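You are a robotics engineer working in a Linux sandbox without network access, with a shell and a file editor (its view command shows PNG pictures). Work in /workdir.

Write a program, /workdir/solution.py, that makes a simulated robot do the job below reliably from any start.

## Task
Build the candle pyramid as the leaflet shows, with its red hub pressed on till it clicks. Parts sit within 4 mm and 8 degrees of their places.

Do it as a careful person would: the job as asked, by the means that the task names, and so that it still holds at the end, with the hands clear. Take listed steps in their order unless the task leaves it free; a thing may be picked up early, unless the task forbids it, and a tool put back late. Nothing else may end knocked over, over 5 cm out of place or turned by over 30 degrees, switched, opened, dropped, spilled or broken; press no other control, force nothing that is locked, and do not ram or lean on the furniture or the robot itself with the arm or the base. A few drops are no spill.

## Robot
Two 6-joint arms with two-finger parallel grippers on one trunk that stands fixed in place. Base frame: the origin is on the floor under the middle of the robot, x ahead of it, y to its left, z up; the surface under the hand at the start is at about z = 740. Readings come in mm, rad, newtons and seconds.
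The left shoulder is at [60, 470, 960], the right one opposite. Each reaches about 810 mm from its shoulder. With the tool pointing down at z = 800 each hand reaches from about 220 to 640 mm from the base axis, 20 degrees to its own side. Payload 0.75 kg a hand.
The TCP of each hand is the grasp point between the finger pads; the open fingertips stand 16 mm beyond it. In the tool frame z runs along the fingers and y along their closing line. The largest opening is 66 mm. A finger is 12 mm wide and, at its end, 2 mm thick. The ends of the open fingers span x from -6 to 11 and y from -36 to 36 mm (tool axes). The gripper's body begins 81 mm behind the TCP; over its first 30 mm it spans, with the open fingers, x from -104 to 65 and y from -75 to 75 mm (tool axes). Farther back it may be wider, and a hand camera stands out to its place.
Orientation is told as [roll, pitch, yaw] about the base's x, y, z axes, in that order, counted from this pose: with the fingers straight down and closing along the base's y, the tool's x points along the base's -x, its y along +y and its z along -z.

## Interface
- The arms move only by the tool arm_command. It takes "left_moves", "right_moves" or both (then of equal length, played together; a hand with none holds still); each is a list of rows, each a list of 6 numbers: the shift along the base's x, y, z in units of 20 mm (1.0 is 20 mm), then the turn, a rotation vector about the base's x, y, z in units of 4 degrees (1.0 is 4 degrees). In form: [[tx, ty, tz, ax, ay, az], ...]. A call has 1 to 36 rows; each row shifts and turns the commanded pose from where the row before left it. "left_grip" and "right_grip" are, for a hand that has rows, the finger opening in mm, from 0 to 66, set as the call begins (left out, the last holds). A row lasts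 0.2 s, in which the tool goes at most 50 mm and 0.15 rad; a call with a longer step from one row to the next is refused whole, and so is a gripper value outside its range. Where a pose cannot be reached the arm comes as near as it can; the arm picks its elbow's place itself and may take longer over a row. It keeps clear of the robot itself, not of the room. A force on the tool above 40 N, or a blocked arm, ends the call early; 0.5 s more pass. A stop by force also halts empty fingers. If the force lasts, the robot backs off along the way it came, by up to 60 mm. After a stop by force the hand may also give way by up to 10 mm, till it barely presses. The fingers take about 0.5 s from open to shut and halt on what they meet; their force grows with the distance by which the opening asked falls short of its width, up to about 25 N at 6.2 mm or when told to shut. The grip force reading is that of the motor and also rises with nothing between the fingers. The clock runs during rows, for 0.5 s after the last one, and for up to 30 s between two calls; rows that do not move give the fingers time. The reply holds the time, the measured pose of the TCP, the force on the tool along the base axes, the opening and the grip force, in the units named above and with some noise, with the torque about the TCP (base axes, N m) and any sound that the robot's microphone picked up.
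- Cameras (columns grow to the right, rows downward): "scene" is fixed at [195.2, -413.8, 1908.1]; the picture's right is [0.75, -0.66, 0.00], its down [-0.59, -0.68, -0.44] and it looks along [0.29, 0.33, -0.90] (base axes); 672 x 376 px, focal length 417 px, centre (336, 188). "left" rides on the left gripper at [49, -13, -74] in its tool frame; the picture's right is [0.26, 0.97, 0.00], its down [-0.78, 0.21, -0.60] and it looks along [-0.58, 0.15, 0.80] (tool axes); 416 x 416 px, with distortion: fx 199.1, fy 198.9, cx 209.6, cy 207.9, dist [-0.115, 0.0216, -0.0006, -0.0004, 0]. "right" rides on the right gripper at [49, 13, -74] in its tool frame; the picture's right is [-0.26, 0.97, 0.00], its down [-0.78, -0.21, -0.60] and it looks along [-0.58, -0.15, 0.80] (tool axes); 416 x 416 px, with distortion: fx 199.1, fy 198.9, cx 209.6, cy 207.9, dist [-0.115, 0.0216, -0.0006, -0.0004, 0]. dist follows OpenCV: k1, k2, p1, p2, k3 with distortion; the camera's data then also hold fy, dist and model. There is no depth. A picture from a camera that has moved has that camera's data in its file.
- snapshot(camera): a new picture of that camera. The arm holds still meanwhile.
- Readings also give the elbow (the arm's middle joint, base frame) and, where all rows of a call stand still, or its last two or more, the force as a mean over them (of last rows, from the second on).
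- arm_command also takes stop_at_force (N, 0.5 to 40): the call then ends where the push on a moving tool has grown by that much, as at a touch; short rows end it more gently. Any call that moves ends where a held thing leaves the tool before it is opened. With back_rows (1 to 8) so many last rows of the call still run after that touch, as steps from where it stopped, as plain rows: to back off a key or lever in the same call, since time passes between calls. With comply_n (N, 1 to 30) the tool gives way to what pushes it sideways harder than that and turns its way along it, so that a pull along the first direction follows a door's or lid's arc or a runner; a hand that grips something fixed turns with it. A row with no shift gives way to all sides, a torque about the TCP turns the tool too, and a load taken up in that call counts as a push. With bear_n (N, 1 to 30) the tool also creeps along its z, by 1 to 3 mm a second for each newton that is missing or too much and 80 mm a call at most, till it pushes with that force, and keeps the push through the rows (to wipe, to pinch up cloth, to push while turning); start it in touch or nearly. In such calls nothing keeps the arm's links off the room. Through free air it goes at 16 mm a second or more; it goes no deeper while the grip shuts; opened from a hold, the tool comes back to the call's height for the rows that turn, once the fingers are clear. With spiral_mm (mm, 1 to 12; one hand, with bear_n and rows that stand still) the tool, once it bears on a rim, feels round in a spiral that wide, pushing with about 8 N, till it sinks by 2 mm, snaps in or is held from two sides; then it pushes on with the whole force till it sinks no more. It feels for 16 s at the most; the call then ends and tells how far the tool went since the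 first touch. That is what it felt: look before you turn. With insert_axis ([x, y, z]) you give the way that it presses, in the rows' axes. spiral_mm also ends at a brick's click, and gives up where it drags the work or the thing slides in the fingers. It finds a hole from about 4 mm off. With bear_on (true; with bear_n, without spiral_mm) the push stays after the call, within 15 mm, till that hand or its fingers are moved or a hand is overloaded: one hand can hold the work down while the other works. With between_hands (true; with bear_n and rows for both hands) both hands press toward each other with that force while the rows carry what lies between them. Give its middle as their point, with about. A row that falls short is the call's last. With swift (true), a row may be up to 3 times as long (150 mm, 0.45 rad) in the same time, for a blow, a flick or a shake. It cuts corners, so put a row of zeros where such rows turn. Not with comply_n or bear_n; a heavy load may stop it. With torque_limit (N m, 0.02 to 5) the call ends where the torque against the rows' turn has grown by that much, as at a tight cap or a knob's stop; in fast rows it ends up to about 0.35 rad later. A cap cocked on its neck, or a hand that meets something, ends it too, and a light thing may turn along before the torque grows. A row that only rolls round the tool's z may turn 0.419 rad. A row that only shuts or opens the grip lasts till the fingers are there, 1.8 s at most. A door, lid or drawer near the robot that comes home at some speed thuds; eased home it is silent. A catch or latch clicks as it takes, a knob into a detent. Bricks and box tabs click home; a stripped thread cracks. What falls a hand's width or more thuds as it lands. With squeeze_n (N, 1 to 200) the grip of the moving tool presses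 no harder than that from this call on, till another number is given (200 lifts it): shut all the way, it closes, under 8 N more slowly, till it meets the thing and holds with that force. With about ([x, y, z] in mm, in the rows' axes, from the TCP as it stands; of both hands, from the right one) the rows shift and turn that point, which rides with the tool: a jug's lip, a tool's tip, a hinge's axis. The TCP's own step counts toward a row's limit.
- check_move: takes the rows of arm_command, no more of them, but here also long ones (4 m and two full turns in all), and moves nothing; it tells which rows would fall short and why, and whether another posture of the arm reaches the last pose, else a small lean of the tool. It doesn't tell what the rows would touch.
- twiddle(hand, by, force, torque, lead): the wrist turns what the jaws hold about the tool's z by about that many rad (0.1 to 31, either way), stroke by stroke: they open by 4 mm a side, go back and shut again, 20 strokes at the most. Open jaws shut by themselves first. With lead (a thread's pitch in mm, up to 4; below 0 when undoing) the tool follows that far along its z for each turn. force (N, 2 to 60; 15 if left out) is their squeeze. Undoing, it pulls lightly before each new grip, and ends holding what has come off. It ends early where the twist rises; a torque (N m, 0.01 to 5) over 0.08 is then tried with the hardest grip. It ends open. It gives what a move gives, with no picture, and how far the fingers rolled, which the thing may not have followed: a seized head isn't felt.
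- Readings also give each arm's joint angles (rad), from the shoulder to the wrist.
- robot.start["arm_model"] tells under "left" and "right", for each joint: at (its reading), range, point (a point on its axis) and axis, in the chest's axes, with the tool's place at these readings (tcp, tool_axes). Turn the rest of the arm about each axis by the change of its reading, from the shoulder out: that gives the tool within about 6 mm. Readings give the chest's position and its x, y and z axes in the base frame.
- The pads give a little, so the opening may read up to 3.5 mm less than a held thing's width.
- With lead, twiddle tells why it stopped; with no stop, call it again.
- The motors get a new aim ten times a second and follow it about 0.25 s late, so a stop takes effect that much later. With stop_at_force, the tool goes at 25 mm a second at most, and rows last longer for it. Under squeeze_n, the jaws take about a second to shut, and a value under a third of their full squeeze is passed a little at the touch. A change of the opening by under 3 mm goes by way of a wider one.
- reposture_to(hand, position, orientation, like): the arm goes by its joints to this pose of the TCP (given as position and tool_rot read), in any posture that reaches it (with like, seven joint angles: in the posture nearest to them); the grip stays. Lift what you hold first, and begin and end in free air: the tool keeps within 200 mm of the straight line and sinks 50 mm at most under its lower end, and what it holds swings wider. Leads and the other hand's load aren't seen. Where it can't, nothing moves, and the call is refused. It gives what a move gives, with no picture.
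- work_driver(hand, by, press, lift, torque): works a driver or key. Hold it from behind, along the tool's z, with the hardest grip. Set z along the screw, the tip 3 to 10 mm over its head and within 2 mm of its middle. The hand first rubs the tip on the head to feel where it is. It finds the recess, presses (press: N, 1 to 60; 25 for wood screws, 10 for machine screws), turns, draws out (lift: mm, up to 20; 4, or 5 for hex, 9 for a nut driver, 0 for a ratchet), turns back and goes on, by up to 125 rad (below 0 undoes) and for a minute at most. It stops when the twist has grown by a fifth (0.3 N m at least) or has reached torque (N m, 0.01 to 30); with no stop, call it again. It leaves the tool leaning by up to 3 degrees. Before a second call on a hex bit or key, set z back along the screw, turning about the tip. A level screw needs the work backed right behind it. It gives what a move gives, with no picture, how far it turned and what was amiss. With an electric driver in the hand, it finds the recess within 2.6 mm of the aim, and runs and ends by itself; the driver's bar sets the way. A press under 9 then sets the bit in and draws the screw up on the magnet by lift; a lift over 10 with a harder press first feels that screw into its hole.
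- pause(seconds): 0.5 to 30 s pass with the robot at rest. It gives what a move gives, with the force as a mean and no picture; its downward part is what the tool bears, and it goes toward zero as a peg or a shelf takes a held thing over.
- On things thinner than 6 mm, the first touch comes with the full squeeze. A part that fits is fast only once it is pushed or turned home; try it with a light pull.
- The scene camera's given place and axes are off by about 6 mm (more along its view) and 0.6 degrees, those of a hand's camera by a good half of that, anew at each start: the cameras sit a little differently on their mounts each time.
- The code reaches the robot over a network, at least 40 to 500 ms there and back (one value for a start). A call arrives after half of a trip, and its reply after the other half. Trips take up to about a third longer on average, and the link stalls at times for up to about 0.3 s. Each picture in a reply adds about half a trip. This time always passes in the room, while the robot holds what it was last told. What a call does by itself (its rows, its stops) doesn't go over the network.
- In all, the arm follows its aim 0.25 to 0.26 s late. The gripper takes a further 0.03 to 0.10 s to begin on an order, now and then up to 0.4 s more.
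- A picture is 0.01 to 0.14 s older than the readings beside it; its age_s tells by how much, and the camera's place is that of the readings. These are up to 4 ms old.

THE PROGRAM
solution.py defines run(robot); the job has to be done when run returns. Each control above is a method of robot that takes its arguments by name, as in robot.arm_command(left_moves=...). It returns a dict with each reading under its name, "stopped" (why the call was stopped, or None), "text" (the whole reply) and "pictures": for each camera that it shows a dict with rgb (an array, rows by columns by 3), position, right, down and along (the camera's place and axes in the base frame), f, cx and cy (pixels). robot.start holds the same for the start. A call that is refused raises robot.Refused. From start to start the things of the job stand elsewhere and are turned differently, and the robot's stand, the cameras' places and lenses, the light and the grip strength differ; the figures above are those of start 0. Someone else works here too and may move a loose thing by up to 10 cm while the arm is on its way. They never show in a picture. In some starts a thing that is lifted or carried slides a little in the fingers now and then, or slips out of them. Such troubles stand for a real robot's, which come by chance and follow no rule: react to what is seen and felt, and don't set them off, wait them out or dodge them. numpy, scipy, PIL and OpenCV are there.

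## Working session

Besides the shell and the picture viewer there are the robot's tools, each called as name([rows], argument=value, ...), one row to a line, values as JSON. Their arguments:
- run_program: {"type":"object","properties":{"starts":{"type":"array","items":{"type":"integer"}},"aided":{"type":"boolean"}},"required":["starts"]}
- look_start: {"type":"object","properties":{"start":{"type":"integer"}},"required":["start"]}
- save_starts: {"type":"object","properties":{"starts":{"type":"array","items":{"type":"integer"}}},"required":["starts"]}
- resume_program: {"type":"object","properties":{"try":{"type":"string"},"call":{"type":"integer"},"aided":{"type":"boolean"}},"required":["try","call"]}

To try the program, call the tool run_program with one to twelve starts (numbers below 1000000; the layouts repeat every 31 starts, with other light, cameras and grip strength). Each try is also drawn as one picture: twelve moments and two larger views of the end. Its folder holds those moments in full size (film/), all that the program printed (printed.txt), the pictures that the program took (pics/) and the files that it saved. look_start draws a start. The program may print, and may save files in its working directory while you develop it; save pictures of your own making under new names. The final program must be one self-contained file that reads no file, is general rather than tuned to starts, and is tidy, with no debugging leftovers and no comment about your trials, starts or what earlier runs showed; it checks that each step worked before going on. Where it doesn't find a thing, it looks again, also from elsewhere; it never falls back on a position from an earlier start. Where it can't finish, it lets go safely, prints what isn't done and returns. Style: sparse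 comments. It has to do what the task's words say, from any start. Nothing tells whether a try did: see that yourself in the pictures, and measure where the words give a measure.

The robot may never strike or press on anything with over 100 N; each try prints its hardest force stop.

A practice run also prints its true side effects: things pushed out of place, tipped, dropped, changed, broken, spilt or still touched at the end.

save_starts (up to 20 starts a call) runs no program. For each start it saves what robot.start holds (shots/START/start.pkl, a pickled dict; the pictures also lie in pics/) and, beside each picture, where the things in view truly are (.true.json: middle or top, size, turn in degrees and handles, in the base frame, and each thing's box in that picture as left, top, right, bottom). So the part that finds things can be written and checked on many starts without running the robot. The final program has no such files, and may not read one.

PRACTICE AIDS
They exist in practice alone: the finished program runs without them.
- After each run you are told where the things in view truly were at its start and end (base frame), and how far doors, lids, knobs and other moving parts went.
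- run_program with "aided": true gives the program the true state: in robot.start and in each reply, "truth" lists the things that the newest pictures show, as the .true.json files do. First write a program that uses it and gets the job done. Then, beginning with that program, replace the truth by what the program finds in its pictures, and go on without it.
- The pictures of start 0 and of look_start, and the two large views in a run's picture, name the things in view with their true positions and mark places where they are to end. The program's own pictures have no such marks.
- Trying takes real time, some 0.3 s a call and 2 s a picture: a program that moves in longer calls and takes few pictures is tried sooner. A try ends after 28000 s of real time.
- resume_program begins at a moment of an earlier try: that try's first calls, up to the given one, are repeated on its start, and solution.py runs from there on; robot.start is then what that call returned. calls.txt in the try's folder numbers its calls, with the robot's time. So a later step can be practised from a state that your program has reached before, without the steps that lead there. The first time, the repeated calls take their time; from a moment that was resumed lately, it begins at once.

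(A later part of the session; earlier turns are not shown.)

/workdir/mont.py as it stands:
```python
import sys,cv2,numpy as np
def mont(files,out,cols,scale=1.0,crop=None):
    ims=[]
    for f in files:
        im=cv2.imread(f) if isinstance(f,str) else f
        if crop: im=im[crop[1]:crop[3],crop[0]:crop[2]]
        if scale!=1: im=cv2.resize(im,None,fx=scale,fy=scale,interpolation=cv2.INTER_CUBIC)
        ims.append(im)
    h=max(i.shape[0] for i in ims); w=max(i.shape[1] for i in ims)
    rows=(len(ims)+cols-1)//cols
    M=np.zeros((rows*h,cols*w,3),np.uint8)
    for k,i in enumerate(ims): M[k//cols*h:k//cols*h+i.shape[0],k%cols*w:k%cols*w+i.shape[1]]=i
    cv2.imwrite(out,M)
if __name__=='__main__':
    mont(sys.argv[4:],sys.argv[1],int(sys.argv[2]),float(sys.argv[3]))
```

```bash
cd /workdir; ls -la . src runs; wc -l src/*.py *.py; cat xlib.py
```

```text
.:
total 1091028
drwxr-xr-x  9 agent agent      4096 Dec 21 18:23 .
drwxr-xr-x 22 root  root       4096 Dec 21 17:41 ..
drwxr-xr-x  2 agent agent      4096 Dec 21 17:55 __pycache__
-rw-r--r--  1 agent agent       592 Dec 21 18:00 an1.py
-rw-r--r--  1 agent agent       927 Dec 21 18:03 an2.py
-rw-r--r--  1 agent agent       534 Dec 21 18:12 an3.py
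-rw-r--r--  1 agent agent      4631 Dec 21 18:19 ba.py
-rw-r--r--  1 agent agent      4973 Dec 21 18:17 dev.py
-rw-r--r--  1 agent agent 558877327 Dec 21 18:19 g1.pkl
-rw-r--r--  1 agent agent 558195287 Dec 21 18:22 g2.pkl
-rw-r--r--  1 agent agent       680 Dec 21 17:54 kin.py
-rw-r--r--  1 agent agent       808 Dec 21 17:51 lay.py
-rw-r--r--  1 agent agent     17022 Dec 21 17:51 lay.txt
-rw-r--r--  1 agent agent      1549 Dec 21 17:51 lay2.py
-rw-r--r--  1 agent agent       686 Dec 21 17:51 mont.py
drwxr-xr-x  2 agent agent      4096 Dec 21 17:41 pics
drwxr-xr-x 14 agent agent      4096 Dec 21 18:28 runs
drwxr-xr-x 33 agent agent      4096 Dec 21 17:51 shots
-rw-r--r--  1 agent agent      1093 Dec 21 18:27 solution.py
drwxr-xr-x  2 agent agent      4096 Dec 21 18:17 src
drwxr-xr-x  3 agent agent      4096 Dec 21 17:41 start0
-rw-r--r--  1 agent agent       474 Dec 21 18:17 t1.py
-rw-r--r--  1 agent agent       670 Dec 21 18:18 t2.py
-rw-r--r--  1 agent agent       515 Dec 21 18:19 t3.py
-rw-r--r--  1 agent agent      2493 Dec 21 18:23 t4.py
drwxr-xr-x  2 agent agent      4096 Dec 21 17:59 v
-rw-r--r--  1 agent agent      3650 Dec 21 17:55 xlib.py

runs:
total 56
drwxr-xr-x 14 agent agent 4096 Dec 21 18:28 .
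drwxr-xr-x  9 agent agent 4096 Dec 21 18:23 ..
drwxr-xr-x  4 agent agent 4096 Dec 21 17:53 003_start0
drwxr-xr-x  4 agent agent 4096 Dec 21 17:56 004_start0
drwxr-xr-x  4 agent agent 4096 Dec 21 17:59 005_start0
drwxr-xr-x  4 agent agent 4096 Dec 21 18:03 006_start31
drwxr-xr-x  4 agent agent 4096 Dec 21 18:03 006_start33
drwxr-xr-x  4 agent agent 4096 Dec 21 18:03 006_start36
drwxr-xr-x  4 agent agent 4096 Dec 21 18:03 006_start37
drwxr-xr-x  4 agent agent 4096 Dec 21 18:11 007_start3
drwxr-xr-x  4 agent agent 4096 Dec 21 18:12 007_start40
drwxr-xr-x  4 agent agent 4096 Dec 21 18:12 007_start52
drwxr-xr-x  4 agent agent 4096 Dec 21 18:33 008_start40
drwxr-xr-x  4 agent agent 4096 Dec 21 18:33 008_start52

src:
total 36
drwxr-xr-x 2 agent agent 4096 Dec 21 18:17 .
drwxr-xr-x 9 agent agent 4096 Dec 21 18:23 ..
-rw-r--r-- 1 agent agent 3060 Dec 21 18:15 a_math.py
-rw-r--r-- 1 agent agent 6710 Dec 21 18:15 b_shape.py
-rw-r--r-- 1 agent agent  125 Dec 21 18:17 c_parts.py
-rw-r--r-- 1 agent agent 8602 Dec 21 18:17 d_vision.py
  131 src/a_math.py
  145 src/b_shape.py
    5 src/c_parts.py
  171 src/d_vision.py
   11 an1.py
   21 an2.py
   10 an3.py
   69 ba.py
   83 dev.py
   13 kin.py
   14 lay.py
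   28 lay2.py
   15 mont.py
   23 solution.py
   11 t1.py
   15 t2.py
   10 t3.py
   35 t4.py
   61 xlib.py
  871 total
import numpy as np, time, os, sys, pickle
from scipy.spatial.transform import Rotation as Rot
R0=np.diag([-1.,1,-1])
SG={'left':-1,'right':1}
def Rz(a): c,s=np.cos(a),np.sin(a); return np.array([[c,-s,0],[s,c,0],[0,0,1.]])
def Ry(a): c,s=np.cos(a),np.sin(a); return np.array([[c,0,s],[0,1.,0],[-s,0,c]])
def Rx(a): c,s=np.cos(a),np.sin(a); return np.array([[1.,0,0],[0,c,-s],[0,s,c]])
def rv(w): return Rot.from_rotvec(w).as_matrix()
def lg(R): return Rot.from_matrix(R).as_rotvec()
D=np.pi/180
LO=np.array([-3.054,-1.815,0.035,-3.054,-1.83,-3.054]);HI=np.array([3.054,1.2217,3.1,3.054,2.199,3.054])
def sh(h): return np.array([60,-470*SG[h],960.])
def fk(h,q):
    s=SG[h]; A=Rz(s*q[0])@Ry(q[1]); p=sh(h)+A@[59.55,0,300]; A=A@Ry(q[2]); p=p+A@[0,0,300]
    A=A@Rz(s*q[3])@Ry(q[4])@Rz(s*q[5]); return p+A@[0,0,199.8],A
def ik(h,p,R):
    s=SG[h]; w=p-R[:,2]*199.8-sh(h); a=np.arctan2(w[1],w[0]); r=np.hypot(w[0],w[1]); d=np.linalg.norm(w)
    L=np.hypot(59.55,300); b=np.arctan2(59.55,300); c=(d*d-L*L-300**2)/(2*L*300)
    if abs(c)>1: return None
    e=np.arccos(c); q2=np.arctan2(r,w[2])-np.arctan2(300*np.sin(e),L+300*np.cos(e))-b; q3=e+b
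    M=(Rz(a)@Ry(q2+q3)).T@R
    q5=np.arccos(np.clip(M[2,2],-1,1)); q4=np.arctan2(M[1,2],M[0,2]); q6=np.arctan2(M[2,1],-M[2,0])
    return np.array([s*a,q2,q3,s*q4,q5,s*q6])
def ok(q): return q is not None and (q>LO+.03).all() and (q<HI-.03).all() and q[2]>0.35
def pose(r,h): return np.array(r[h+'_position'],float), Rot.from_euler('xyz',r[h+'_tool_rot']).as_matrix()@R0
def joints(r,h): q=np.array(r[h+'_joint angles']); return q[[0,1,3,4,5,6]]
def tool(az,tilt,roll=0): return Rz(az*D)@Ry(-tilt*D)@Rz(roll*D)@R0
def azim(h,p): d=np.array(p)-sh(h); return np.arctan2(d[1],d[0])/D
CAMP={'left':np.array([49,-13,-74.]),'right':np.array([49,13,-74.])}
CAMZ={'left':np.array([-.58,.15,.8]),'right':np.array([-.58,-.15,.8])}
class X:
    def __init__(s,robot):
        s.rb=robot; s.r=robot.start; s.cmd={h:pose(s.r,h) for h in SG}; s.log=[('start',None,dict(s.r))]
    def call(s,name,**k):
        r=getattr(s.rb,name)(**k); s.log.append((name,k,r,{h:(c[0].copy(),c[1].copy()) for h,c in s.cmd.items()}))
        if 'left_position' in r: s.r=r
        return r
    def go(s,h,p,R,speed=35,wait=1,joint=False,**k):
        p=np.array(p,float); p0,Ra=s.cmd[h]; q1=ik(h,p,R)
        if not ok(q1): print('UNREACH',p,q1); return None
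        d=p-p0; w=lg(R@Ra.T); n=int(max(np.linalg.norm(d)/speed,np.linalg.norm(w)/(0.1*speed/35)))+1
        if joint:
            q0=ik(h,p0,Ra); n=int(max(n*1.3,abs(q1-q0).max()/0.08))+1
            P=[fk(h,q0+(q1-q0)*i/n) for i in range(1,n+1)]
        else: P=[(p0+d*i/n,rv(w*i/n)@Ra) for i in range(1,n+1)]
        rows=[]
        for pp,RR in P+[P[-1]]*wait:
            rows.append(list((pp-p0)/20)+list(lg(RR@Ra.T)/D/4)); p0,Ra=pp,RR
        s.cmd[h]=(p,R)
        while rows:
            r=s.call('arm_command',**{h+'_moves':rows[:36]},**k); rows=rows[36:]
        pm,Rm=pose(r,h)
        print('GO',h,p.round(),'t',r['time'],'err',(pm-p).round(1),(lg(Rm@R.T)/D).round(1),'F',r[h+'_wrist_force'],r['stopped'],[l for l in r['text'].split('\n') if 'reach' in l or 'sound' in l or 'hear' in l])
        return r
    def grip(s,h,w,**k):
        r=s.call('arm_command',**{h+'_moves':[[0]*6],h+'_grip':w},**k); print('grip',w,r[h+'_width'],r[h+'_gripper_force']); return r
    def snap(s,c): return s.call('snapshot',camera=c)
    def look(s,h,target,dist,az,tilt,roll=0,**k):
        R=tool(az,tilt,roll); p=np.array(target)-R@(CAMP[h]+CAMZ[h]*dist)
        if s.go(h,p,R,joint=True,wait=2,**k): return s.snap(h)
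    def save(s,n='log.pkl'): pickle.dump(s.log,open(n,'wb'))
```

```bash
cd /workdir; cat src/a_math.py src/b_shape.py src/c_parts.py src/d_vision.py
```

```text
"""Builds the candle pyramid with two soft arms.

Every part has a 3D model whose outline is fitted to the pictures.  One Kalman filter holds the poses of all parts
and the errors of both arms, so each picture also calibrates the robot.  While one hand sets a part, the other
watches from the side.
"""
import base64
import itertools
import zlib

import cv2
import numpy as np
from scipy.spatial import ConvexHull

DEG = np.pi / 180
EX, EY, EZ = np.eye(3)
TABLE_Z = 740.0
HANDS = ("left", "right")
OTHER = {"left": "right", "right": "left"}
norm = np.linalg.norm
cv2.setNumThreads(1)


# ---------------------------------------------------------------- poses

def vec(*values):
    return np.array(values, float)


def unit(v):
    return v / max(norm(v), 1e-12)


def cross(a, b):
    return vec(a[1] * b[2] - a[2] * b[1], a[2] * b[0] - a[0] * b[2], a[0] * b[1] - a[1] * b[0])


def skew(v):
    return np.array([[0, -v[2], v[1]], [v[2], 0, -v[0]], [-v[1], v[0], 0]], float)


def rot(w):
    return cv2.Rodrigues(np.asarray(w, float))[0]


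def rotvec(R):
    w = vec(R[2, 1] - R[1, 2], R[0, 2] - R[2, 0], R[1, 0] - R[0, 1]) / 2
    s, c = norm(w), (np.trace(R) - 1) / 2
    if s < 1e-4 and c < 0:
        return cv2.Rodrigues(np.ascontiguousarray(R))[0].ravel()
    return w * (np.arctan2(s, c) / s if s > 1e-12 else 1.0)


def rot_x(a):
    c, s = np.cos(a), np.sin(a)
    return np.array([[1, 0, 0], [0, c, -s], [0, s, c]])


def rot_y(a):
    c, s = np.cos(a), np.sin(a)
    return np.array([[c, 0, s], [0, 1, 0], [-s, 0, c]])


def rot_z(a):
    c, s = np.cos(a), np.sin(a)
    return np.array([[c, -s, 0], [s, c, 0], [0, 0, 1]])


def wrap(a, period=2 * np.pi):
    return (a + period / 2) % period - period / 2


def heading(v):
    return np.arctan2(v[1], v[0])


def level(a):
    return vec(np.cos(a), np.sin(a), 0)


def angle_between(a, b):
    return np.arctan2(norm(cross(a, b)), a @ b)


def turn_onto(a, b):
    return rot(unit(cross(a, b)) * angle_between(a, b))


class Pose:
    __slots__ = ("p", "R")

    def __init__(self, p=(0, 0, 0), R=None):
        self.p = np.array(p, float)
        self.R = np.eye(3) if R is None else R

    def __mul__(self, other):
        return Pose(self.p + self.R @ other.p, self.R @ other.R)

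    def __call__(self, points):
        return np.asarray(points, float) @ self.R.T + self.p

    def inv(self):
        return Pose(-self.p @ self.R, self.R.T)

    def local(self, points):
        return (np.asarray(points, float) - self.p) @ self.R

    def shifted(self, d):
        return Pose(self.p + d, self.R)

    def moved(self, twist):
        return Pose(self.p + twist[:3], rot(twist[3:]) @ self.R)

    def twist_to(self, other):
        return np.concatenate([other.p - self.p, rotvec(other.R @ self.R.T)])

    def tilt(self):
        return angle_between(self.R[:, 2], EZ)


def lever(arm):
    """Carries a twist to a point that lies `arm` away."""
    M = np.eye(6)
    M[:3, 3:] = -skew(arm)
    return M


def in_axes(R):
    M = np.zeros((6, 6))
    M[:3, :3] = M[3:, 3:] = R
    return M


# ---------------------------------------------------------------- solids

TABLE, WOOD, DARK, BRASS, CREAM, RED, GREEN, RACK, BLACK, PALE, ANY = range(11)


class Lathe:
    """A solid of revolution; the profile lists (radius, height, material from here on), anticlockwise."""

    def __init__(self, profile, xy=(0, 0)):
        rows, material = [], None
        for row in profile:
            material = row[2] if len(row) > 2 else material
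            rows.append((row[0], row[1], material))
        self.r, self.z, material = np.array(rows, float).T
        self.material = material[:-1].astype(int)
        self.origin = vec(*xy, 0)
        self.dr, self.dz = np.diff(self.r), np.diff(self.z)
        self.flat = np.abs(self.dz) < 1e-6
        self.slope = self.dr / np.where(self.flat, 1, self.dz)
        self.centre = self.origin + EZ * (self.z.min() + self.z.max()) / 2
        self.radius = np.hypot(self.r, self.z - self.centre[2]).max()

    def cast(self, eye, rays):
        o = eye - self.origin
        dx, dy, dz = rays[:, :1], rays[:, 1:2], rays[:, 2:]
        r_eye = self.r[:-1] + self.slope * (o[2] - self.z[:-1])
        a = dx * dx + dy * dy - (self.slope * dz) ** 2
        b = o[0] * dx + o[1] * dy - r_eye * self.slope * dz
        c = o[0] ** 2 + o[1] ** 2 - r_eye ** 2
        with np.errstate(all="ignore"):
            t = c / (np.sign(self.dz) * np.sqrt(b * b - a * c) - b)
            s = (o[2] + t * dz - self.z[:-1]) / self.dz
            f = self.flat
            if f.any():
                t[:, f] = tf = (self.z[:-1][f] - o[2]) / dz
                s[:, f] = (np.hypot(o[0] + tf * dx, o[1] + tf * dy) - self.r[:-1][f]) / self.dr[f]
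            t = np.where((s >= 0) & (s <= 1) & (t > 1), t, np.inf)
        return t.min(1), self.material[t.argmin(1)]

    def edges(self, eye, step):
        o = eye - self.origin
        rho, phi = np.hypot(o[0], o[1]) + 1e-9, heading(o)
        need = self.dz * self.r[:-1] + self.dr * (o[2] - self.z[:-1])
        points, tangents = [], []
        for i in np.flatnonzero(np.abs(need) < np.abs(self.dz) * rho):
            n = max(1, round(np.hypot(self.dr[i], self.dz[i]) / step))
            s = (np.arange(n)[:, None] + 0.5) / n
            half = np.arccos(need[i] / (self.dz[i] * rho))
            for out in (level(phi + half), level(phi - half)):
                along = out * self.dr[i] + EZ * self.dz[i]
                points.append(out * self.r[i] + EZ * self.z[i] + s * along)
                tangents.append(np.broadcast_to(along, (n, 3)))
        last = len(self.dz) - 1
        for i in np.flatnonzero(self.r > 0.8):
            n = max(12, int(2 * np.pi * self.r[i] / step))
            a = np.arange(n) * 2 * np.pi / n
            below, above = max(i - 1, 0), min(i, last)
            front = [self.dz[k] * rho * np.cos(a) > need[k] for k in (below, above)]
            plain = below != above and self.material[below] == self.material[above]
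            a = a[front[0] ^ front[1] if plain else front[0] | front[1]] + phi
            c, s = np.cos(a), np.sin(a)
            points.append(np.stack([self.r[i] * c, self.r[i] * s, 0 * a + self.z[i]], 1))
            tangents.append(np.stack([-s, c, 0 * a], 1))
        return np.concatenate(points) + self.origin, np.concatenate(tangents)

    def corners(self):
        ring = np.array([level(a) for a in np.arange(12) * np.pi / 6])
        return np.concatenate([ring * r + EZ * z for r, z in zip(self.r, self.z)]) + self.origin


class Convex:
    def __init__(self, points, material):
        self.points = np.array(points, float)
        hull = ConvexHull(self.points)
        _, first, face = np.unique(hull.equations.round(3) + 0.0, axis=0, return_index=True, return_inverse=True)
        face = face.ravel()
        self.normals, self.offsets = hull.equations[first, :3], hull.equations[first, 3]
        lines = [(np.delete(tri, k), (face[i], face[j])) for i, tri in enumerate(hull.simplices)
                 for k, j in enumerate(hull.neighbors[i]) if face[i] < face[j]]
        self.ends = self.points[np.array([line[0] for line in lines])]
        self.faces = np.array([line[1] for line in lines])
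        self.material = material
        self.centre = (self.points.min(0) + self.points.max(0)) / 2
        self.radius = norm(self.points - self.centre, axis=1).max()

    def cast(self, eye, rays):
        rate = rays @ self.normals.T
        with np.errstate(all="ignore"):
            t = -(self.normals @ eye + self.offsets) / rate
        enter, leave = np.where(rate < 0, t, -np.inf).max(1), np.where(rate > 0, t, np.inf).min(1)
        return np.where((enter <= leave) & (enter > 0), enter, np.inf), np.full(len(rays), self.material)

    def edges(self, eye, step):
        front = (self.normals @ eye + self.offsets > 0)[self.faces]
        ends = self.ends[front[:, 0] ^ front[:, 1]]
        along = ends[:, 1] - ends[:, 0]
        count = np.round(norm(along, axis=1) / step + 0.2).astype(int)
        line = np.repeat(np.arange(len(ends)), count)
        s = (np.arange(len(line)) - (np.cumsum(count) - count)[line] + 0.5) / count[line]
        return ends[line, 0] + s[:, None] * along[line], along[line]

    def corners(self):
        return self.points


def box(x, y, z, material, pose=Pose()):
    return Convex(pose(list(itertools.product(x, y, z))), material)


def spot(radius, z, xy=(0, 0), material=DARK):
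    return Lathe([(radius, z + 0.05, material), (0, z + 0.05)], xy)


class Shape:
    def __init__(self, *pieces):
        self.pieces = pieces
        self.corners = np.concatenate([piece.corners() for piece in pieces])
        self.centre = (self.corners.min(0) + self.corners.max(0)) / 2
        self.radius = norm(self.corners - self.centre, axis=1).max() * 1.02


def passes(ball, eye, rays):
    d = ball.centre - eye
    gap = d @ d - ball.radius ** 2
    return np.flatnonzero(rays @ d > (np.sqrt(gap) if gap > 0 else -np.inf))


def cast(scene, eye, rays):
    """Distance, scene index and material that each unit ray meets first; the scene lists (shape, pose)."""
    depth = np.full(len(rays), np.inf)
    owner, material = np.full(len(rays), -1), np.full(len(rays), ANY)
    for k, (shape, pose) in enumerate(scene):
        o, local = pose.local(eye), rays @ pose.R
        near = passes(shape, o, local)
        local = local[near]
        for piece in shape.pieces if len(near) else ():
            some = passes(piece, o, local)
            if len(some):
                t, m = piece.cast(o, local[some])
                nearer = t < depth[near[some]]
                hit = near[some][nearer]
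                depth[hit], owner[hit], material[hit] = t[nearer], k, m[nearer]
    return depth, owner, material


# ---------------------------------------------------------------- the parts (mm, z up as they stand)

PIXEL_ORIGIN = -0.5


# ---------------------------------------------------------------- pictures

LEVELS = 40


def colour_features(balanced):
    r, g, b = np.moveaxis(np.log(balanced + 0.06), -1, 0)
    return np.stack([2 * (r - g), 2 * (b - g), (r + g + b) / 3], -1)


def material_table():
    """How likely each material is for each white-balanced colour."""
    axis = ((np.arange(LEVELS) + 0.5) / LEVELS) ** 2 * 2.8
    x = colour_features(np.stack(np.meshgrid(axis, axis, axis, indexing="ij"), -1).reshape(-1, 3))
    weights = np.frombuffer(zlib.decompress(base64.b85decode(COLOUR_NET)), np.float16).astype(float)
    for n in (24, 24, ANY):
        layer, weights = np.split(weights, [(x.shape[1] + 1) * n])
        layer = layer.reshape(-1, n)
        x = x @ layer[:-1] + layer[-1]
        x = np.exp(x - x.max(1, keepdims=True)) if n == ANY else np.tanh(x)
    return (x / x.sum(1, keepdims=True)).astype(np.float32)


class Picture:
    materials = None

    def __init__(self, name, data):
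        self.name = name
        self.rgb = np.asarray(data["rgb"])[..., :3].astype(np.float32)
        self.size = np.array(self.rgb.shape[1::-1])
        self.f = vec(data["f"], data.get("fy", data["f"]))
        self.c = vec(data["cx"], data["cy"]) + PIXEL_ORIGIN
        self.dist = np.array(data.get("dist", [0] * 5), float)
        u, _, vt = np.linalg.svd(np.array([data["right"], data["down"], data["along"]], float).T)
        self.told = self.pose = Pose(data["position"], u @ vt)
        self.white = vec(130, 130, 130)

    def pixels(self, flat):
        """From points of the ideal image plane to pixels."""
        k1, k2, p1, p2, k3 = self.dist
        x, y = flat[..., 0], flat[..., 1]
        r2 = x * x + y * y
        gain = 1 + r2 * (k1 + r2 * (k2 + r2 * k3))
        return np.stack([x * gain + 2 * p1 * x * y + p2 * (r2 + 2 * x * x),
                         y * gain + 2 * p2 * x * y + p1 * (r2 + 2 * y * y)], -1) * self.f + self.c

    def project(self, points):
        local = self.pose.local(points)
        return self.pixels(local[..., :2] / np.maximum(local[..., 2:], 1))

    def inside(self, uv, margin=3):
        return ((uv > margin) & (uv < self.size - 1 - margin)).all(-1)

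    def rays_flat(self, flat):
        d = np.concatenate([flat, np.ones((len(flat), 1))], 1)
        return d / norm(d, axis=1, keepdims=True) @ self.pose.R.T

    def rays(self, uv):
        uv = np.asarray(uv, float).reshape(-1, 2)
        flat = (uv - self.c) / self.f
        for _ in range(12 if self.dist.any() else 0):
            flat = flat + (uv - self.pixels(flat)) / self.f
        return self.rays_flat(flat)

    def on_plane(self, uv, z):
        d = self.rays(uv)
        return self.pose.p + d * ((z - self.pose.p[2]) / np.minimum(d[:, 2:], -1e-3))

    def sample(self, uv):
        uv = uv.astype(np.float32)
        return cv2.remap(self.rgb, uv[..., 0], uv[..., 1], cv2.INTER_CUBIC, borderMode=cv2.BORDER_REPLICATE)

    def table_colour(self):
        grid = np.stack(np.meshgrid(np.arange(240, 680, 12), np.arange(-580, 580, 12), [TABLE_Z]), -1).reshape(-1, 3)
        uv = self.project(grid)
        u, v = uv[self.inside(uv)].astype(int).T
        rgb = self.rgb[v, u]
        grey = rgb[(rgb.min(1) > 0.68 * rgb.max(1)) & (rgb[:, 1] > 60) & (rgb[:, 1] < 215)]
        if len(grey) < 150:
            return None
        return np.median(grey / grey[:, 1:2], 0) * np.percentile(grey[:, 1], 65)

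    def classify(self, rgb):
        """Index into the table of materials."""
        k = (np.sqrt(np.maximum(rgb, 0) / (2.8 * self.white).astype(np.float32)) * LEVELS).astype(int)
        k = np.minimum(k, LEVELS - 1)
        return (k[..., 0] * LEVELS + k[..., 1]) * LEVELS + k[..., 2]

    def chance(self, *materials):
        if not hasattr(self, "codes"):
            self.codes = self.classify(self.rgb)
        return Picture.materials[:, materials].sum(1)[self.codes]


class Outline:
    """The visible borders between materials on one solid of a scene, as the picture should show them."""

    def __init__(self, pic, scene, index, spacing=3.0):
        shape, pose = scene[index]
        eye = pose.local(pic.pose.p)
        step = [spacing * max(norm(piece.centre - eye), 60) / pic.f[0] for piece in shape.pieces]
        edges = [piece.edges(eye, s) for piece, s in zip(shape.pieces, step)]
        points, tangents = (np.concatenate(part) for part in zip(*edges))
        to_camera = pic.pose.inv() * pose
        local, along = to_camera(points), tangents @ to_camera.R.T
        flat = local[:, :2] / np.maximum(local[:, 2:], 1)
        keep = (local[:, 2] > 15) & pic.inside(pic.pixels(flat), 5)
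        points, local, along, flat = points[keep], local[keep], along[keep], flat[keep]
        along = along[:, :2] - flat * along[:, 2:]
        normals = along[:, ::-1] * (1, -1) / (norm(along, axis=1, keepdims=True) + 1e-12)
        probes = flat + normals * vec(-1.3, -0.25, 0.25, 1.3)[:, None, None] / pic.f[0]
        depth, owner, material = (a.reshape(4, -1) for a in cast(scene, pic.pose.p, pic.rays_flat(probes.reshape(-1, 2))))
        distance = norm(local, axis=1)
        own = (owner[1:3] == index) & (np.abs(depth[1:3] - distance) < 4 + 0.02 * distance)
        flip = own[1] & (~own[0] | (material[1] == DARK))
        normals[flip] *= -1
        material[:, flip], owner[:, flip], depth[:, flip] = material[::-1, flip], owner[::-1, flip], depth[::-1, flip]
        keep = (own.any(0) & (material[1] != material[2]) & (material[0] != material[2]) & (material[1] != material[3])
                & (depth[2] > distance - 4 - 0.02 * distance) & (material[2] != BLACK) & (material[3] != BLACK)
                & (material[0] != BLACK) | own.any(0) & (material[1] == BLACK) & (owner[2] < 0) & (owner[3] < 0))
        self.points, self.flat, self.normals = points[keep], flat[keep], normals[keep]
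        self.inner, self.outer = material[1, keep], material[2, keep]
        self.in_view = len(points)

    def search(self, pic, reach):
        """Looks along each normal for such a border; keeps the two best places."""
        n = len(self.points)
        self.offsets, self.strength = np.zeros((2, n)), np.zeros((2, n))
        if not n:
            return
        reach = int(np.ceil(2 * reach))
        t = np.arange(-reach - 6, reach + 7) / 2
        side = self.normals[:, ::-1] * (1, -1) / pic.f[0]
        line = self.flat[:, None] + self.normals[:, None] * t[:, None] / pic.f[0]
        rgb = (pic.sample(pic.pixels(line + 0.6 * side[:, None])) + pic.sample(pic.pixels(line - 0.6 * side[:, None]))) / 2
        codes = pic.classify(rgb)
        inner = Picture.materials[codes, self.inner[:, None]]
        known = (self.outer != ANY)[:, None]
        outer = np.where(known, Picture.materials[codes, np.minimum(self.outer, ANY - 1)[:, None]], 1 - inner)
        m = 2 * reach + 1
        before = np.maximum(inner[:, 2:2 + m], inner[:, 4:4 + m])
        after = np.maximum(outer[:, 8:8 + m], outer[:, 10:10 + m])
        leaves = 1 - np.minimum(inner[:, 8:8 + m], inner[:, 10:10 + m])
        colour = rgb / pic.white.astype(np.float32)
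        colour = colour - 0.6 * colour.mean(2, keepdims=True)
        slope = norm(colour[:, 2:] - colour[:, :-2], axis=2)
        low, mid, high = slope[:, 4:4 + m], slope[:, 5:5 + m], slope[:, 6:6 + m]
        score = np.minimum(mid / 0.06, 1) * np.sqrt(before * (0.7 * after + 0.3 * leaves)) * (mid >= low) * (mid > high)
        score = score * (0.75 + 0.25 * mid / (mid.max(1, keepdims=True) + 1e-6))
        rows = np.arange(n)
        for k in range(2):
            best = score.argmax(1)
            a, b, c = low[rows, best], mid[rows, best], high[rows, best]
            self.offsets[k] = t[best + 6] + np.clip(0.25 * (c - a) / np.maximum(2 * b - a - c, 1e-6), -0.3, 0.3)
            self.strength[k] = score[rows, best]
            score[rows, best] = 0
        self.strength[self.strength < 0.25] = 0

    def misfit(self, camera, pose, f, scale):
        """Residuals in pixels, their weights, and their slopes for a twist of the solid about its origin."""
        arms = self.points @ pose.R.T
        local = camera.local(arms + pose.p)
        z = np.maximum(local[:, 2:], 5)
        flat = local[:, :2] / z
        both = ((flat - self.flat) * self.normals).sum(1) * f - self.offsets
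        fit = self.strength / (1 + (both / scale) ** 2) ** 2
        pick = fit[1] > fit[0]
        g = np.concatenate([self.normals, -(self.normals * flat).sum(1, keepdims=True)], 1) * f / z @ camera.R.T
        return np.where(pick, both[1], both[0]), fit.max(0), np.concatenate([g, np.cross(arms, g)], 1)
```

```bash
cd /workdir; cat dev.py ba.py; cat solution.py
```

```text
import os,pickle,glob,json,sys,time
os.environ['OMP_NUM_THREADS']=os.environ['OPENBLAS_NUM_THREADS']='1'
for _f in sorted(glob.glob('/workdir/src/*.py')): exec(compile(open(_f).read(),_f,'exec'))
from mont import mont
np.set_printoptions(precision=2,suppress=True,linewidth=200)
NAMES='TABLE WOOD DARK BRASS CREAM RED GREEN RACK BLACK PALE ANY'.split()
PAL=np.array([(128,128,128),(40,100,220),(255,0,255),(0,200,255),(170,255,255),(0,0,255),(0,200,0),(30,40,100),(0,0,0),(255,255,255),(255,128,0)],np.uint8)
def rough_table():
    axis=((np.arange(LEVELS)+0.5)/LEVELS)**2*2.8
    x=colour_features(np.stack(np.meshgrid(axis,axis,axis,indexing='ij'),-1).reshape(-1,3))
    G=[(TABLE,(0,0,-.1),(.13,.13,.4)),(WOOD,(1.15,-.8,-.45),(.25,.35,.3)),(DARK,(.5,-.3,-1.9),(.6,.5,.5)),(BRASS,(.6,-2.2,-.5),(.4,.8,.7)),(CREAM,(.15,-.55,.3),(.15,.25,.25)),
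       (RED,(3,-.2,-.8),(.8,.5,.5)),(GREEN,(-1.1,-1,-.8),(.5,.5,.5)),(RACK,(1,-.6,-1.2),(.3,.35,.35)),(BLACK,(0,0,-2),(.25,.25,.7)),(PALE,(0,0,.55),(.15,.15,.15))]
    P=np.zeros((len(x),10))
    for m,mu,s in G: P[:,m]=(1+(((x-mu)/s)**2).sum(1)/6)**-4.5/np.prod(s)**.5
    P/=P.sum(1,keepdims=True)
    P[:,DARK]=P[:,BLACK]=P[:,DARK]+P[:,BLACK]
    return P.astype(np.float32)
Picture.materials=material_table() if 'COLOUR_NET' in globals() else rough_table()
def snaps(f):
    "list of (picture, last reading) from an exploration log"
    L=pickle.load(open(f,'rb')); out=[]; r=L[0][2]
    for e in L:
        if 'left_position' in e[2]: r=e[2]
        if e[0] in('snapshot','start'):
            for n,d in e[2]['pictures'].items():
                p=Picture(n,d); p.reading=r; p.truth=e[2].get('truth'); out.append(p)
    for n in ('left','right','scene'):
        W=[w for w in (p.table_colour() for p in out if p.name==n) if w is not None]
        for p in out:
            if p.name==n and W: p.white=np.median(W,0)
    return out
def bgr(p): return np.ascontiguousarray(p.rgb[...,::-1].astype(np.uint8))
def seg(p): return PAL[Picture.materials.argmax(1)[p.classify(p.rgb)]]
def draw(p,outs=(),s=2,crop=None,pts=None,found=True,flip=True):
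    im=cv2.resize(bgr(p),None,fx=s,fy=s,interpolation=cv2.INTER_CUBIC)
    def dot(uv,c,r=1):
        for u,v in uv: cv2.circle(im,(int(((u+.5)*s-.5)*16),int(((v+.5)*s-.5)*16)),int(r*16),c,-1,cv2.LINE_AA,4)
    for o in outs:
        dot(p.pixels(o.flat),(255,255,0),0.9)
        if found and hasattr(o,'offsets'): dot(p.pixels(o.flat+o.normals*o.offsets[0][:,None]/p.f[0])[o.strength[0]>0],(255,0,255),0.6)
    if pts is not None: dot(p.project(pts),(0,255,0),1.5)
    if crop is not None:
        u,v,r=crop; im=cv2.getRectSubPix(im,(int(2*r*s),int(2*r*s)),(float(u*s),float(v*s)))
    return cv2.rotate(im,cv2.ROTATE_180) if p.name!='scene' and flip else im
def shift_search(p,scene,idx,rng=30):
    "coarse: turn the camera so that the solids' outlines meet their colours"
    sc=np.zeros((2*rng+1,2*rng+1)); pad=rng+4
    for k in idx:
        o=Outline(p,scene,k,5)
        for m in set(o.inner):
            if m==DARK: continue
            c=np.pad(cv2.GaussianBlur(p.chance(*((WOOD,RACK) if m in(WOOD,RACK) else (m,))),(0,0),1),pad,mode='edge'); s=o.inner==m
            for sg in (-1,1):
                for u,v in p.pixels(o.flat[s]+sg*3*o.normals[s]/p.f[0]).round().astype(int):
                    sc-=sg*c[v+pad-rng:v+pad+rng+1,u+pad-rng:u+pad+rng+1]
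    v,u=np.unravel_index(sc.argmax(),sc.shape)
    c=scene[idx[0]][1].p; uv=p.project(c); a,b=p.rays([uv,uv+(u-rng,v-rng)])
    p.pose=Pose(p.pose.p,turn_onto(b,a)@p.pose.R)
def fit_cam(p,scene,idx,sched=(8,5,3,2),sig=(15,15,15,.08,.08,.08)):
    for reach in sched:
        O=[Outline(p,scene,k) for k in idx]
        for o in O: o.search(p,reach)
        for it in range(4):
            H=np.diag(1/np.array(sig)**2); g=H@p.told.twist_to(p.pose); rs=[]
            for o,k in zip(O,idx):
                r,w,J=o.misfit(p.pose,scene[k][1],p.f[0],max(0.8,reach/(1.2+it)))
                J=-J@lever(scene[k][1].p-p.pose.p); w=w*2; H+=J.T*w@J; g+=J.T@(w*r); rs+=list(r[w>0])
            p.pose=p.pose.moved(-np.linalg.solve(H,g))
    p.cov=np.linalg.inv(H); p.outs=O; rs=np.abs(rs)
    return (rs<1).sum(),sum(len(o.points) for o in O),np.median(rs) if len(rs) else 9
def rectify(p,pose,half,px=4,centre=(0,0)):
    a=(np.arange(int(2*half*px))+.5)/px-half
    X,Y=np.meshgrid(a+centre[0],-a+centre[1])
    return np.ascontiguousarray(np.clip(p.sample(p.project(pose(np.stack([X,Y,0*X],-1)))),0,255).astype(np.uint8)[...,::-1])
def grid(im,half,px,centre=(0,0),step=10):
    im=im.copy(); n=im.shape[0]
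    for a in np.arange(-400,400,step):
        u=int(round((a-centre[0]+half)*px)); v=int(round((half-(a-centre[1]))*px))
        if 0<=u<n: im[::3,u]=(255,255,0); cv2.putText(im,str(a),(u+1,12),0,.35,(255,255,0))
        if 0<=v<n: im[v,::3]=(255,255,0); cv2.putText(im,str(a),(1,v-2),0,.35,(255,255,0))
    return im
def truth_pose(t):
    return Pose([*t['centre'][:2],t['foot_top_z'][0]],rot_z(t['yaw']*DEG))
from dev import *
from scipy.spatial import cKDTree
ring=lambda r,a0,n=3:[(r*np.cos((a0+360/n*k)*DEG),r*np.sin((a0+360/n*k)*DEG)) for k in range(n)]
def m_base(d):
    h=d['h']
    return Shape(Lathe([(0,0,WOOD),(100-d['c0'],0),(100,d['c0']),(100,h-d['ch']),(100-d['cr'],h),(0,h)]),
        Lathe([(d['br'],h,BRASS),(d['br'],40),(d['bh'],40,DARK),(0,40)]),
        *[spot(d['hr'],h,xy) for xy in ring(72,90)],
        *[Lathe([(d['d0'],h,BRASS),(d['dr'],h+d['dh']),(d['cu'],h+d['dh']),(d['cu'],d['ct']),(d['ci'],d['ct'],DARK),(0,d['ct'])],xy) for xy in ring(d['R'],30)])
def m_pillar(d):
    return Shape(Lathe([(0,0,CREAM),(d['pr'],0),(d['pr'],d['z0']),(8,d['z0']),(8,d['z0']+14),(6.5,d['z0']+17),(d['r1'],d['z0']+24),(d['r2'],d['b0'],RED),(d['r2'],d['b1'],CREAM),(d['r1'],d['z1']-24),(6.5,d['z1']-17),(8,d['z1']-14),(8,d['z1']),(d['pr'],d['z1']),(d['pr'],171),(2,174),(0,174)]))
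def m_yoke(d):
    return Shape(Lathe([(0,0,GREEN),(d['c'],0),(d['c'],10),(d['ch'],10,DARK),(0,10)]),
        *[Lathe([(0,0,GREEN),(10,0),(10,10),(d['eh'],10,DARK),(0,10)],xy) for xy in ring(72,90)],
        *[box((d['c']-3,65),(-d['w'],d['w']),(d['z0'],d['z1']),GREEN,Pose(R=rot_z((90+120*k)*DEG))) for k in range(3)])
MODELS=dict(base=[m_base,dict(h=20,c0=2,ch=3,cr=3,br=9,bh=5.5,hr=4.3,d0=14,dr=16,dh=2,cu=10,ct=36,ci=7.5,R=80)],
    pillar=[m_pillar,dict(pr=3.5,z0=12,z1=162,r1=7.5,r2=7.5,b0=80,b1=94)],
    yoke=[m_yoke,dict(c=13,ch=5,eh=5,w=6,z0=1,z1=9)])
def make(n): return MODELS[n][0](MODELS[n][1])
class Obj:
    def __init__(s,kind,pose,sig): s.kind=kind; s.pose=s.prior=pose; s.sig=np.array(sig,float)
def shape_slopes(p,o,pose,J,shapes):
    eye=pose.local(p.pose.p); g=J[:,:3]@pose.R; out=[]
    def near(sh):
        E=[pc.edges(eye,0.7) for pc in sh.pieces]; X,T=(np.concatenate(a) for a in zip(*E)); T=T/norm(T,axis=1,keepdims=True)
        k=cKDTree(X).query(o.points,4)[1]; d=X[k]-o.points[:,None]; d-=T[k]*(d*T[k]).sum(2,keepdims=True)
        cost=norm(d,axis=2)+3*np.abs((T[k]*g[:,None]).sum(2))/norm(g,axis=1)[:,None]
        d=d[np.arange(len(d)),cost.argmin(1)]; return (d*g).sum(1)*(norm(d,axis=1)<0.45)
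    return np.stack([near(sh)/0.15 for sh in shapes],1)
def bundle(groups,free,reach=2.5,camsig=(15,15,15,.08,.08,.08),shsig=2,bias=0.15):
    "groups: [(pictures, objects)]; free: kinds whose shape is refined"
    SH={n:make(n) for n in MODELS}; ix={}; n=0; PS={}
    for k in free:
        f,d=MODELS[k]; ix[k]=slice(n,n+len(d)); n+=len(d); PS[k]=[f({**d,a:d[a]+0.15}) for a in d]
    ns=n
    for P,O in groups:
        for o in O+P: ix[id(o)]=slice(n,n+6); n+=6
    H=np.zeros((n,n)); g=np.zeros(n); H[range(ns),range(ns)]=1/shsig**2; R={}
    for P,O in groups:
        for o in O:
            i=ix[id(o)]; H[i,i]+=np.diag(1/o.sig**2); g[i]+=o.prior.twist_to(o.pose)/o.sig**2
        scene=[(SH[o.kind],o.pose) for o in O]
        for p in P:
            i=ix[id(p)]; s=np.array(getattr(p,'sig',camsig)); H[i,i]+=np.diag(1/s**2); g[i]+=getattr(p,'prior',p.told).twist_to(p.pose)/s**2; p.outs=[]; p.info=np.zeros((6,6))
            sc=scene+getattr(p,'extra',[])
            for k,ob in enumerate(O):
                if norm(ob.pose.p-p.pose.p)>getattr(ob,'far',600): continue
                o=Outline(p,sc,k); o.search(p,reach)
                if len(o.points)<8: continue
                p.outs.append(o)
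                r,w,J=o.misfit(p.pose,ob.pose,p.f[0],reach/3); R.setdefault(ob.kind,[]).extend(r[w>0]); w=w*3
                cols=[J,-J@lever(ob.pose.p-p.pose.p)]; idx=np.r_[ix[id(ob)],i]; p.info+=cols[1].T*w@cols[1]
                if ob.kind in free: cols.append(shape_slopes(p,o,ob.pose,J,PS[ob.kind])); idx=np.r_[idx,ix[ob.kind]]
                A=np.concatenate(cols,1); aw=A.T@w; den=w.sum()+1/bias**2
                H[np.ix_(idx,idx)]+=A.T*w@A-np.outer(aw,aw)/den; g[idx]+=A.T@(w*r)-aw*(w@r)/den
    C=np.linalg.inv(H); dx=-C@g
    for k in free:
        d=MODELS[k][1]
        for a,v in zip(d,dx[ix[k]]): d[a]=round(float(d[a]+np.clip(v,-1.5,1.5)),2)
        print(k,' '.join('%s=%.1f(%.1f)'%(a,d[a],s) for a,s in zip(d,np.sqrt(np.diag(C)[ix[k]]))))
    for P,O in groups:
        for o in O+P: o.pose=o.pose.moved(dx[ix[id(o)]]); o.cov=C[ix[id(o)],ix[id(o)]]
    print({k:(len(v),round(float(np.median(v)),2),round(float(np.median(np.abs(v))),2)) for k,v in R.items()})
def load(run):
    P=snaps(f'runs/{run}/log.pkl'); O=[]
    for t in P[0].truth:
        k=t['name'].split()[-1]
        if k in MODELS and t['tilt']<1: O.append(Obj(k,truth_pose(t)*Pose([0,-18*(k=='yoke'),0]),[.3,.3,.05 if k!='pillar' else .3,1e-4,1e-4,.3*DEG] if k!='pillar' else [.4,.4,.3,.005,.005,1e-3]))
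    return P,O
import sys; sys.path.insert(0,'/workdir')
from xlib import *
import io,contextlib
def run(robot):
  x=X(robot); rng=np.random.default_rng(int(x.r['pictures']['scene']['f']*10))
  with contextlib.redirect_stdout(open('out.txt','w')):
    park={h:(np.array([260,-420*SG[h],1060]),tool(10*SG[h],10)) for h in SG}
    for h in SG: x.go(h,*park[h],joint=True)
    x.snap('scene')
    for h,p,R in (('left',[380,330,900],tool(-20,-15)),('right',[380,-80,1000],tool(50,20))):
        x.go(h,p,R,joint=True); x.call('pause',seconds=3)
        for w in (66,50,30,15,0):
            x.grip(h,w); x.call('pause',seconds=0.5); x.snap(h)
        x.grip(h,40)
    x.go('right',*park['right'],joint=True)
    h='left'
    for p0,R in (([420,60,1010],tool(-50,35)),([400,100,860],tool(-45,20)),([470,0,860],tool(-50,55))):
        p0=np.array(p0,float); x.go(h,p0,R,joint=True); p=p0.copy()
        for i in range(45):
            d=rng.normal(size=3)*rng.choice([2,5,10]); p=p0+(p-p0)*0.7+d
            x.go(h,p,R,wait=i%2,speed=12)
            if i%9==8: x.go(h,p,R,wait=0); x.go(h,p,R,wait=0)
    x.save()
```

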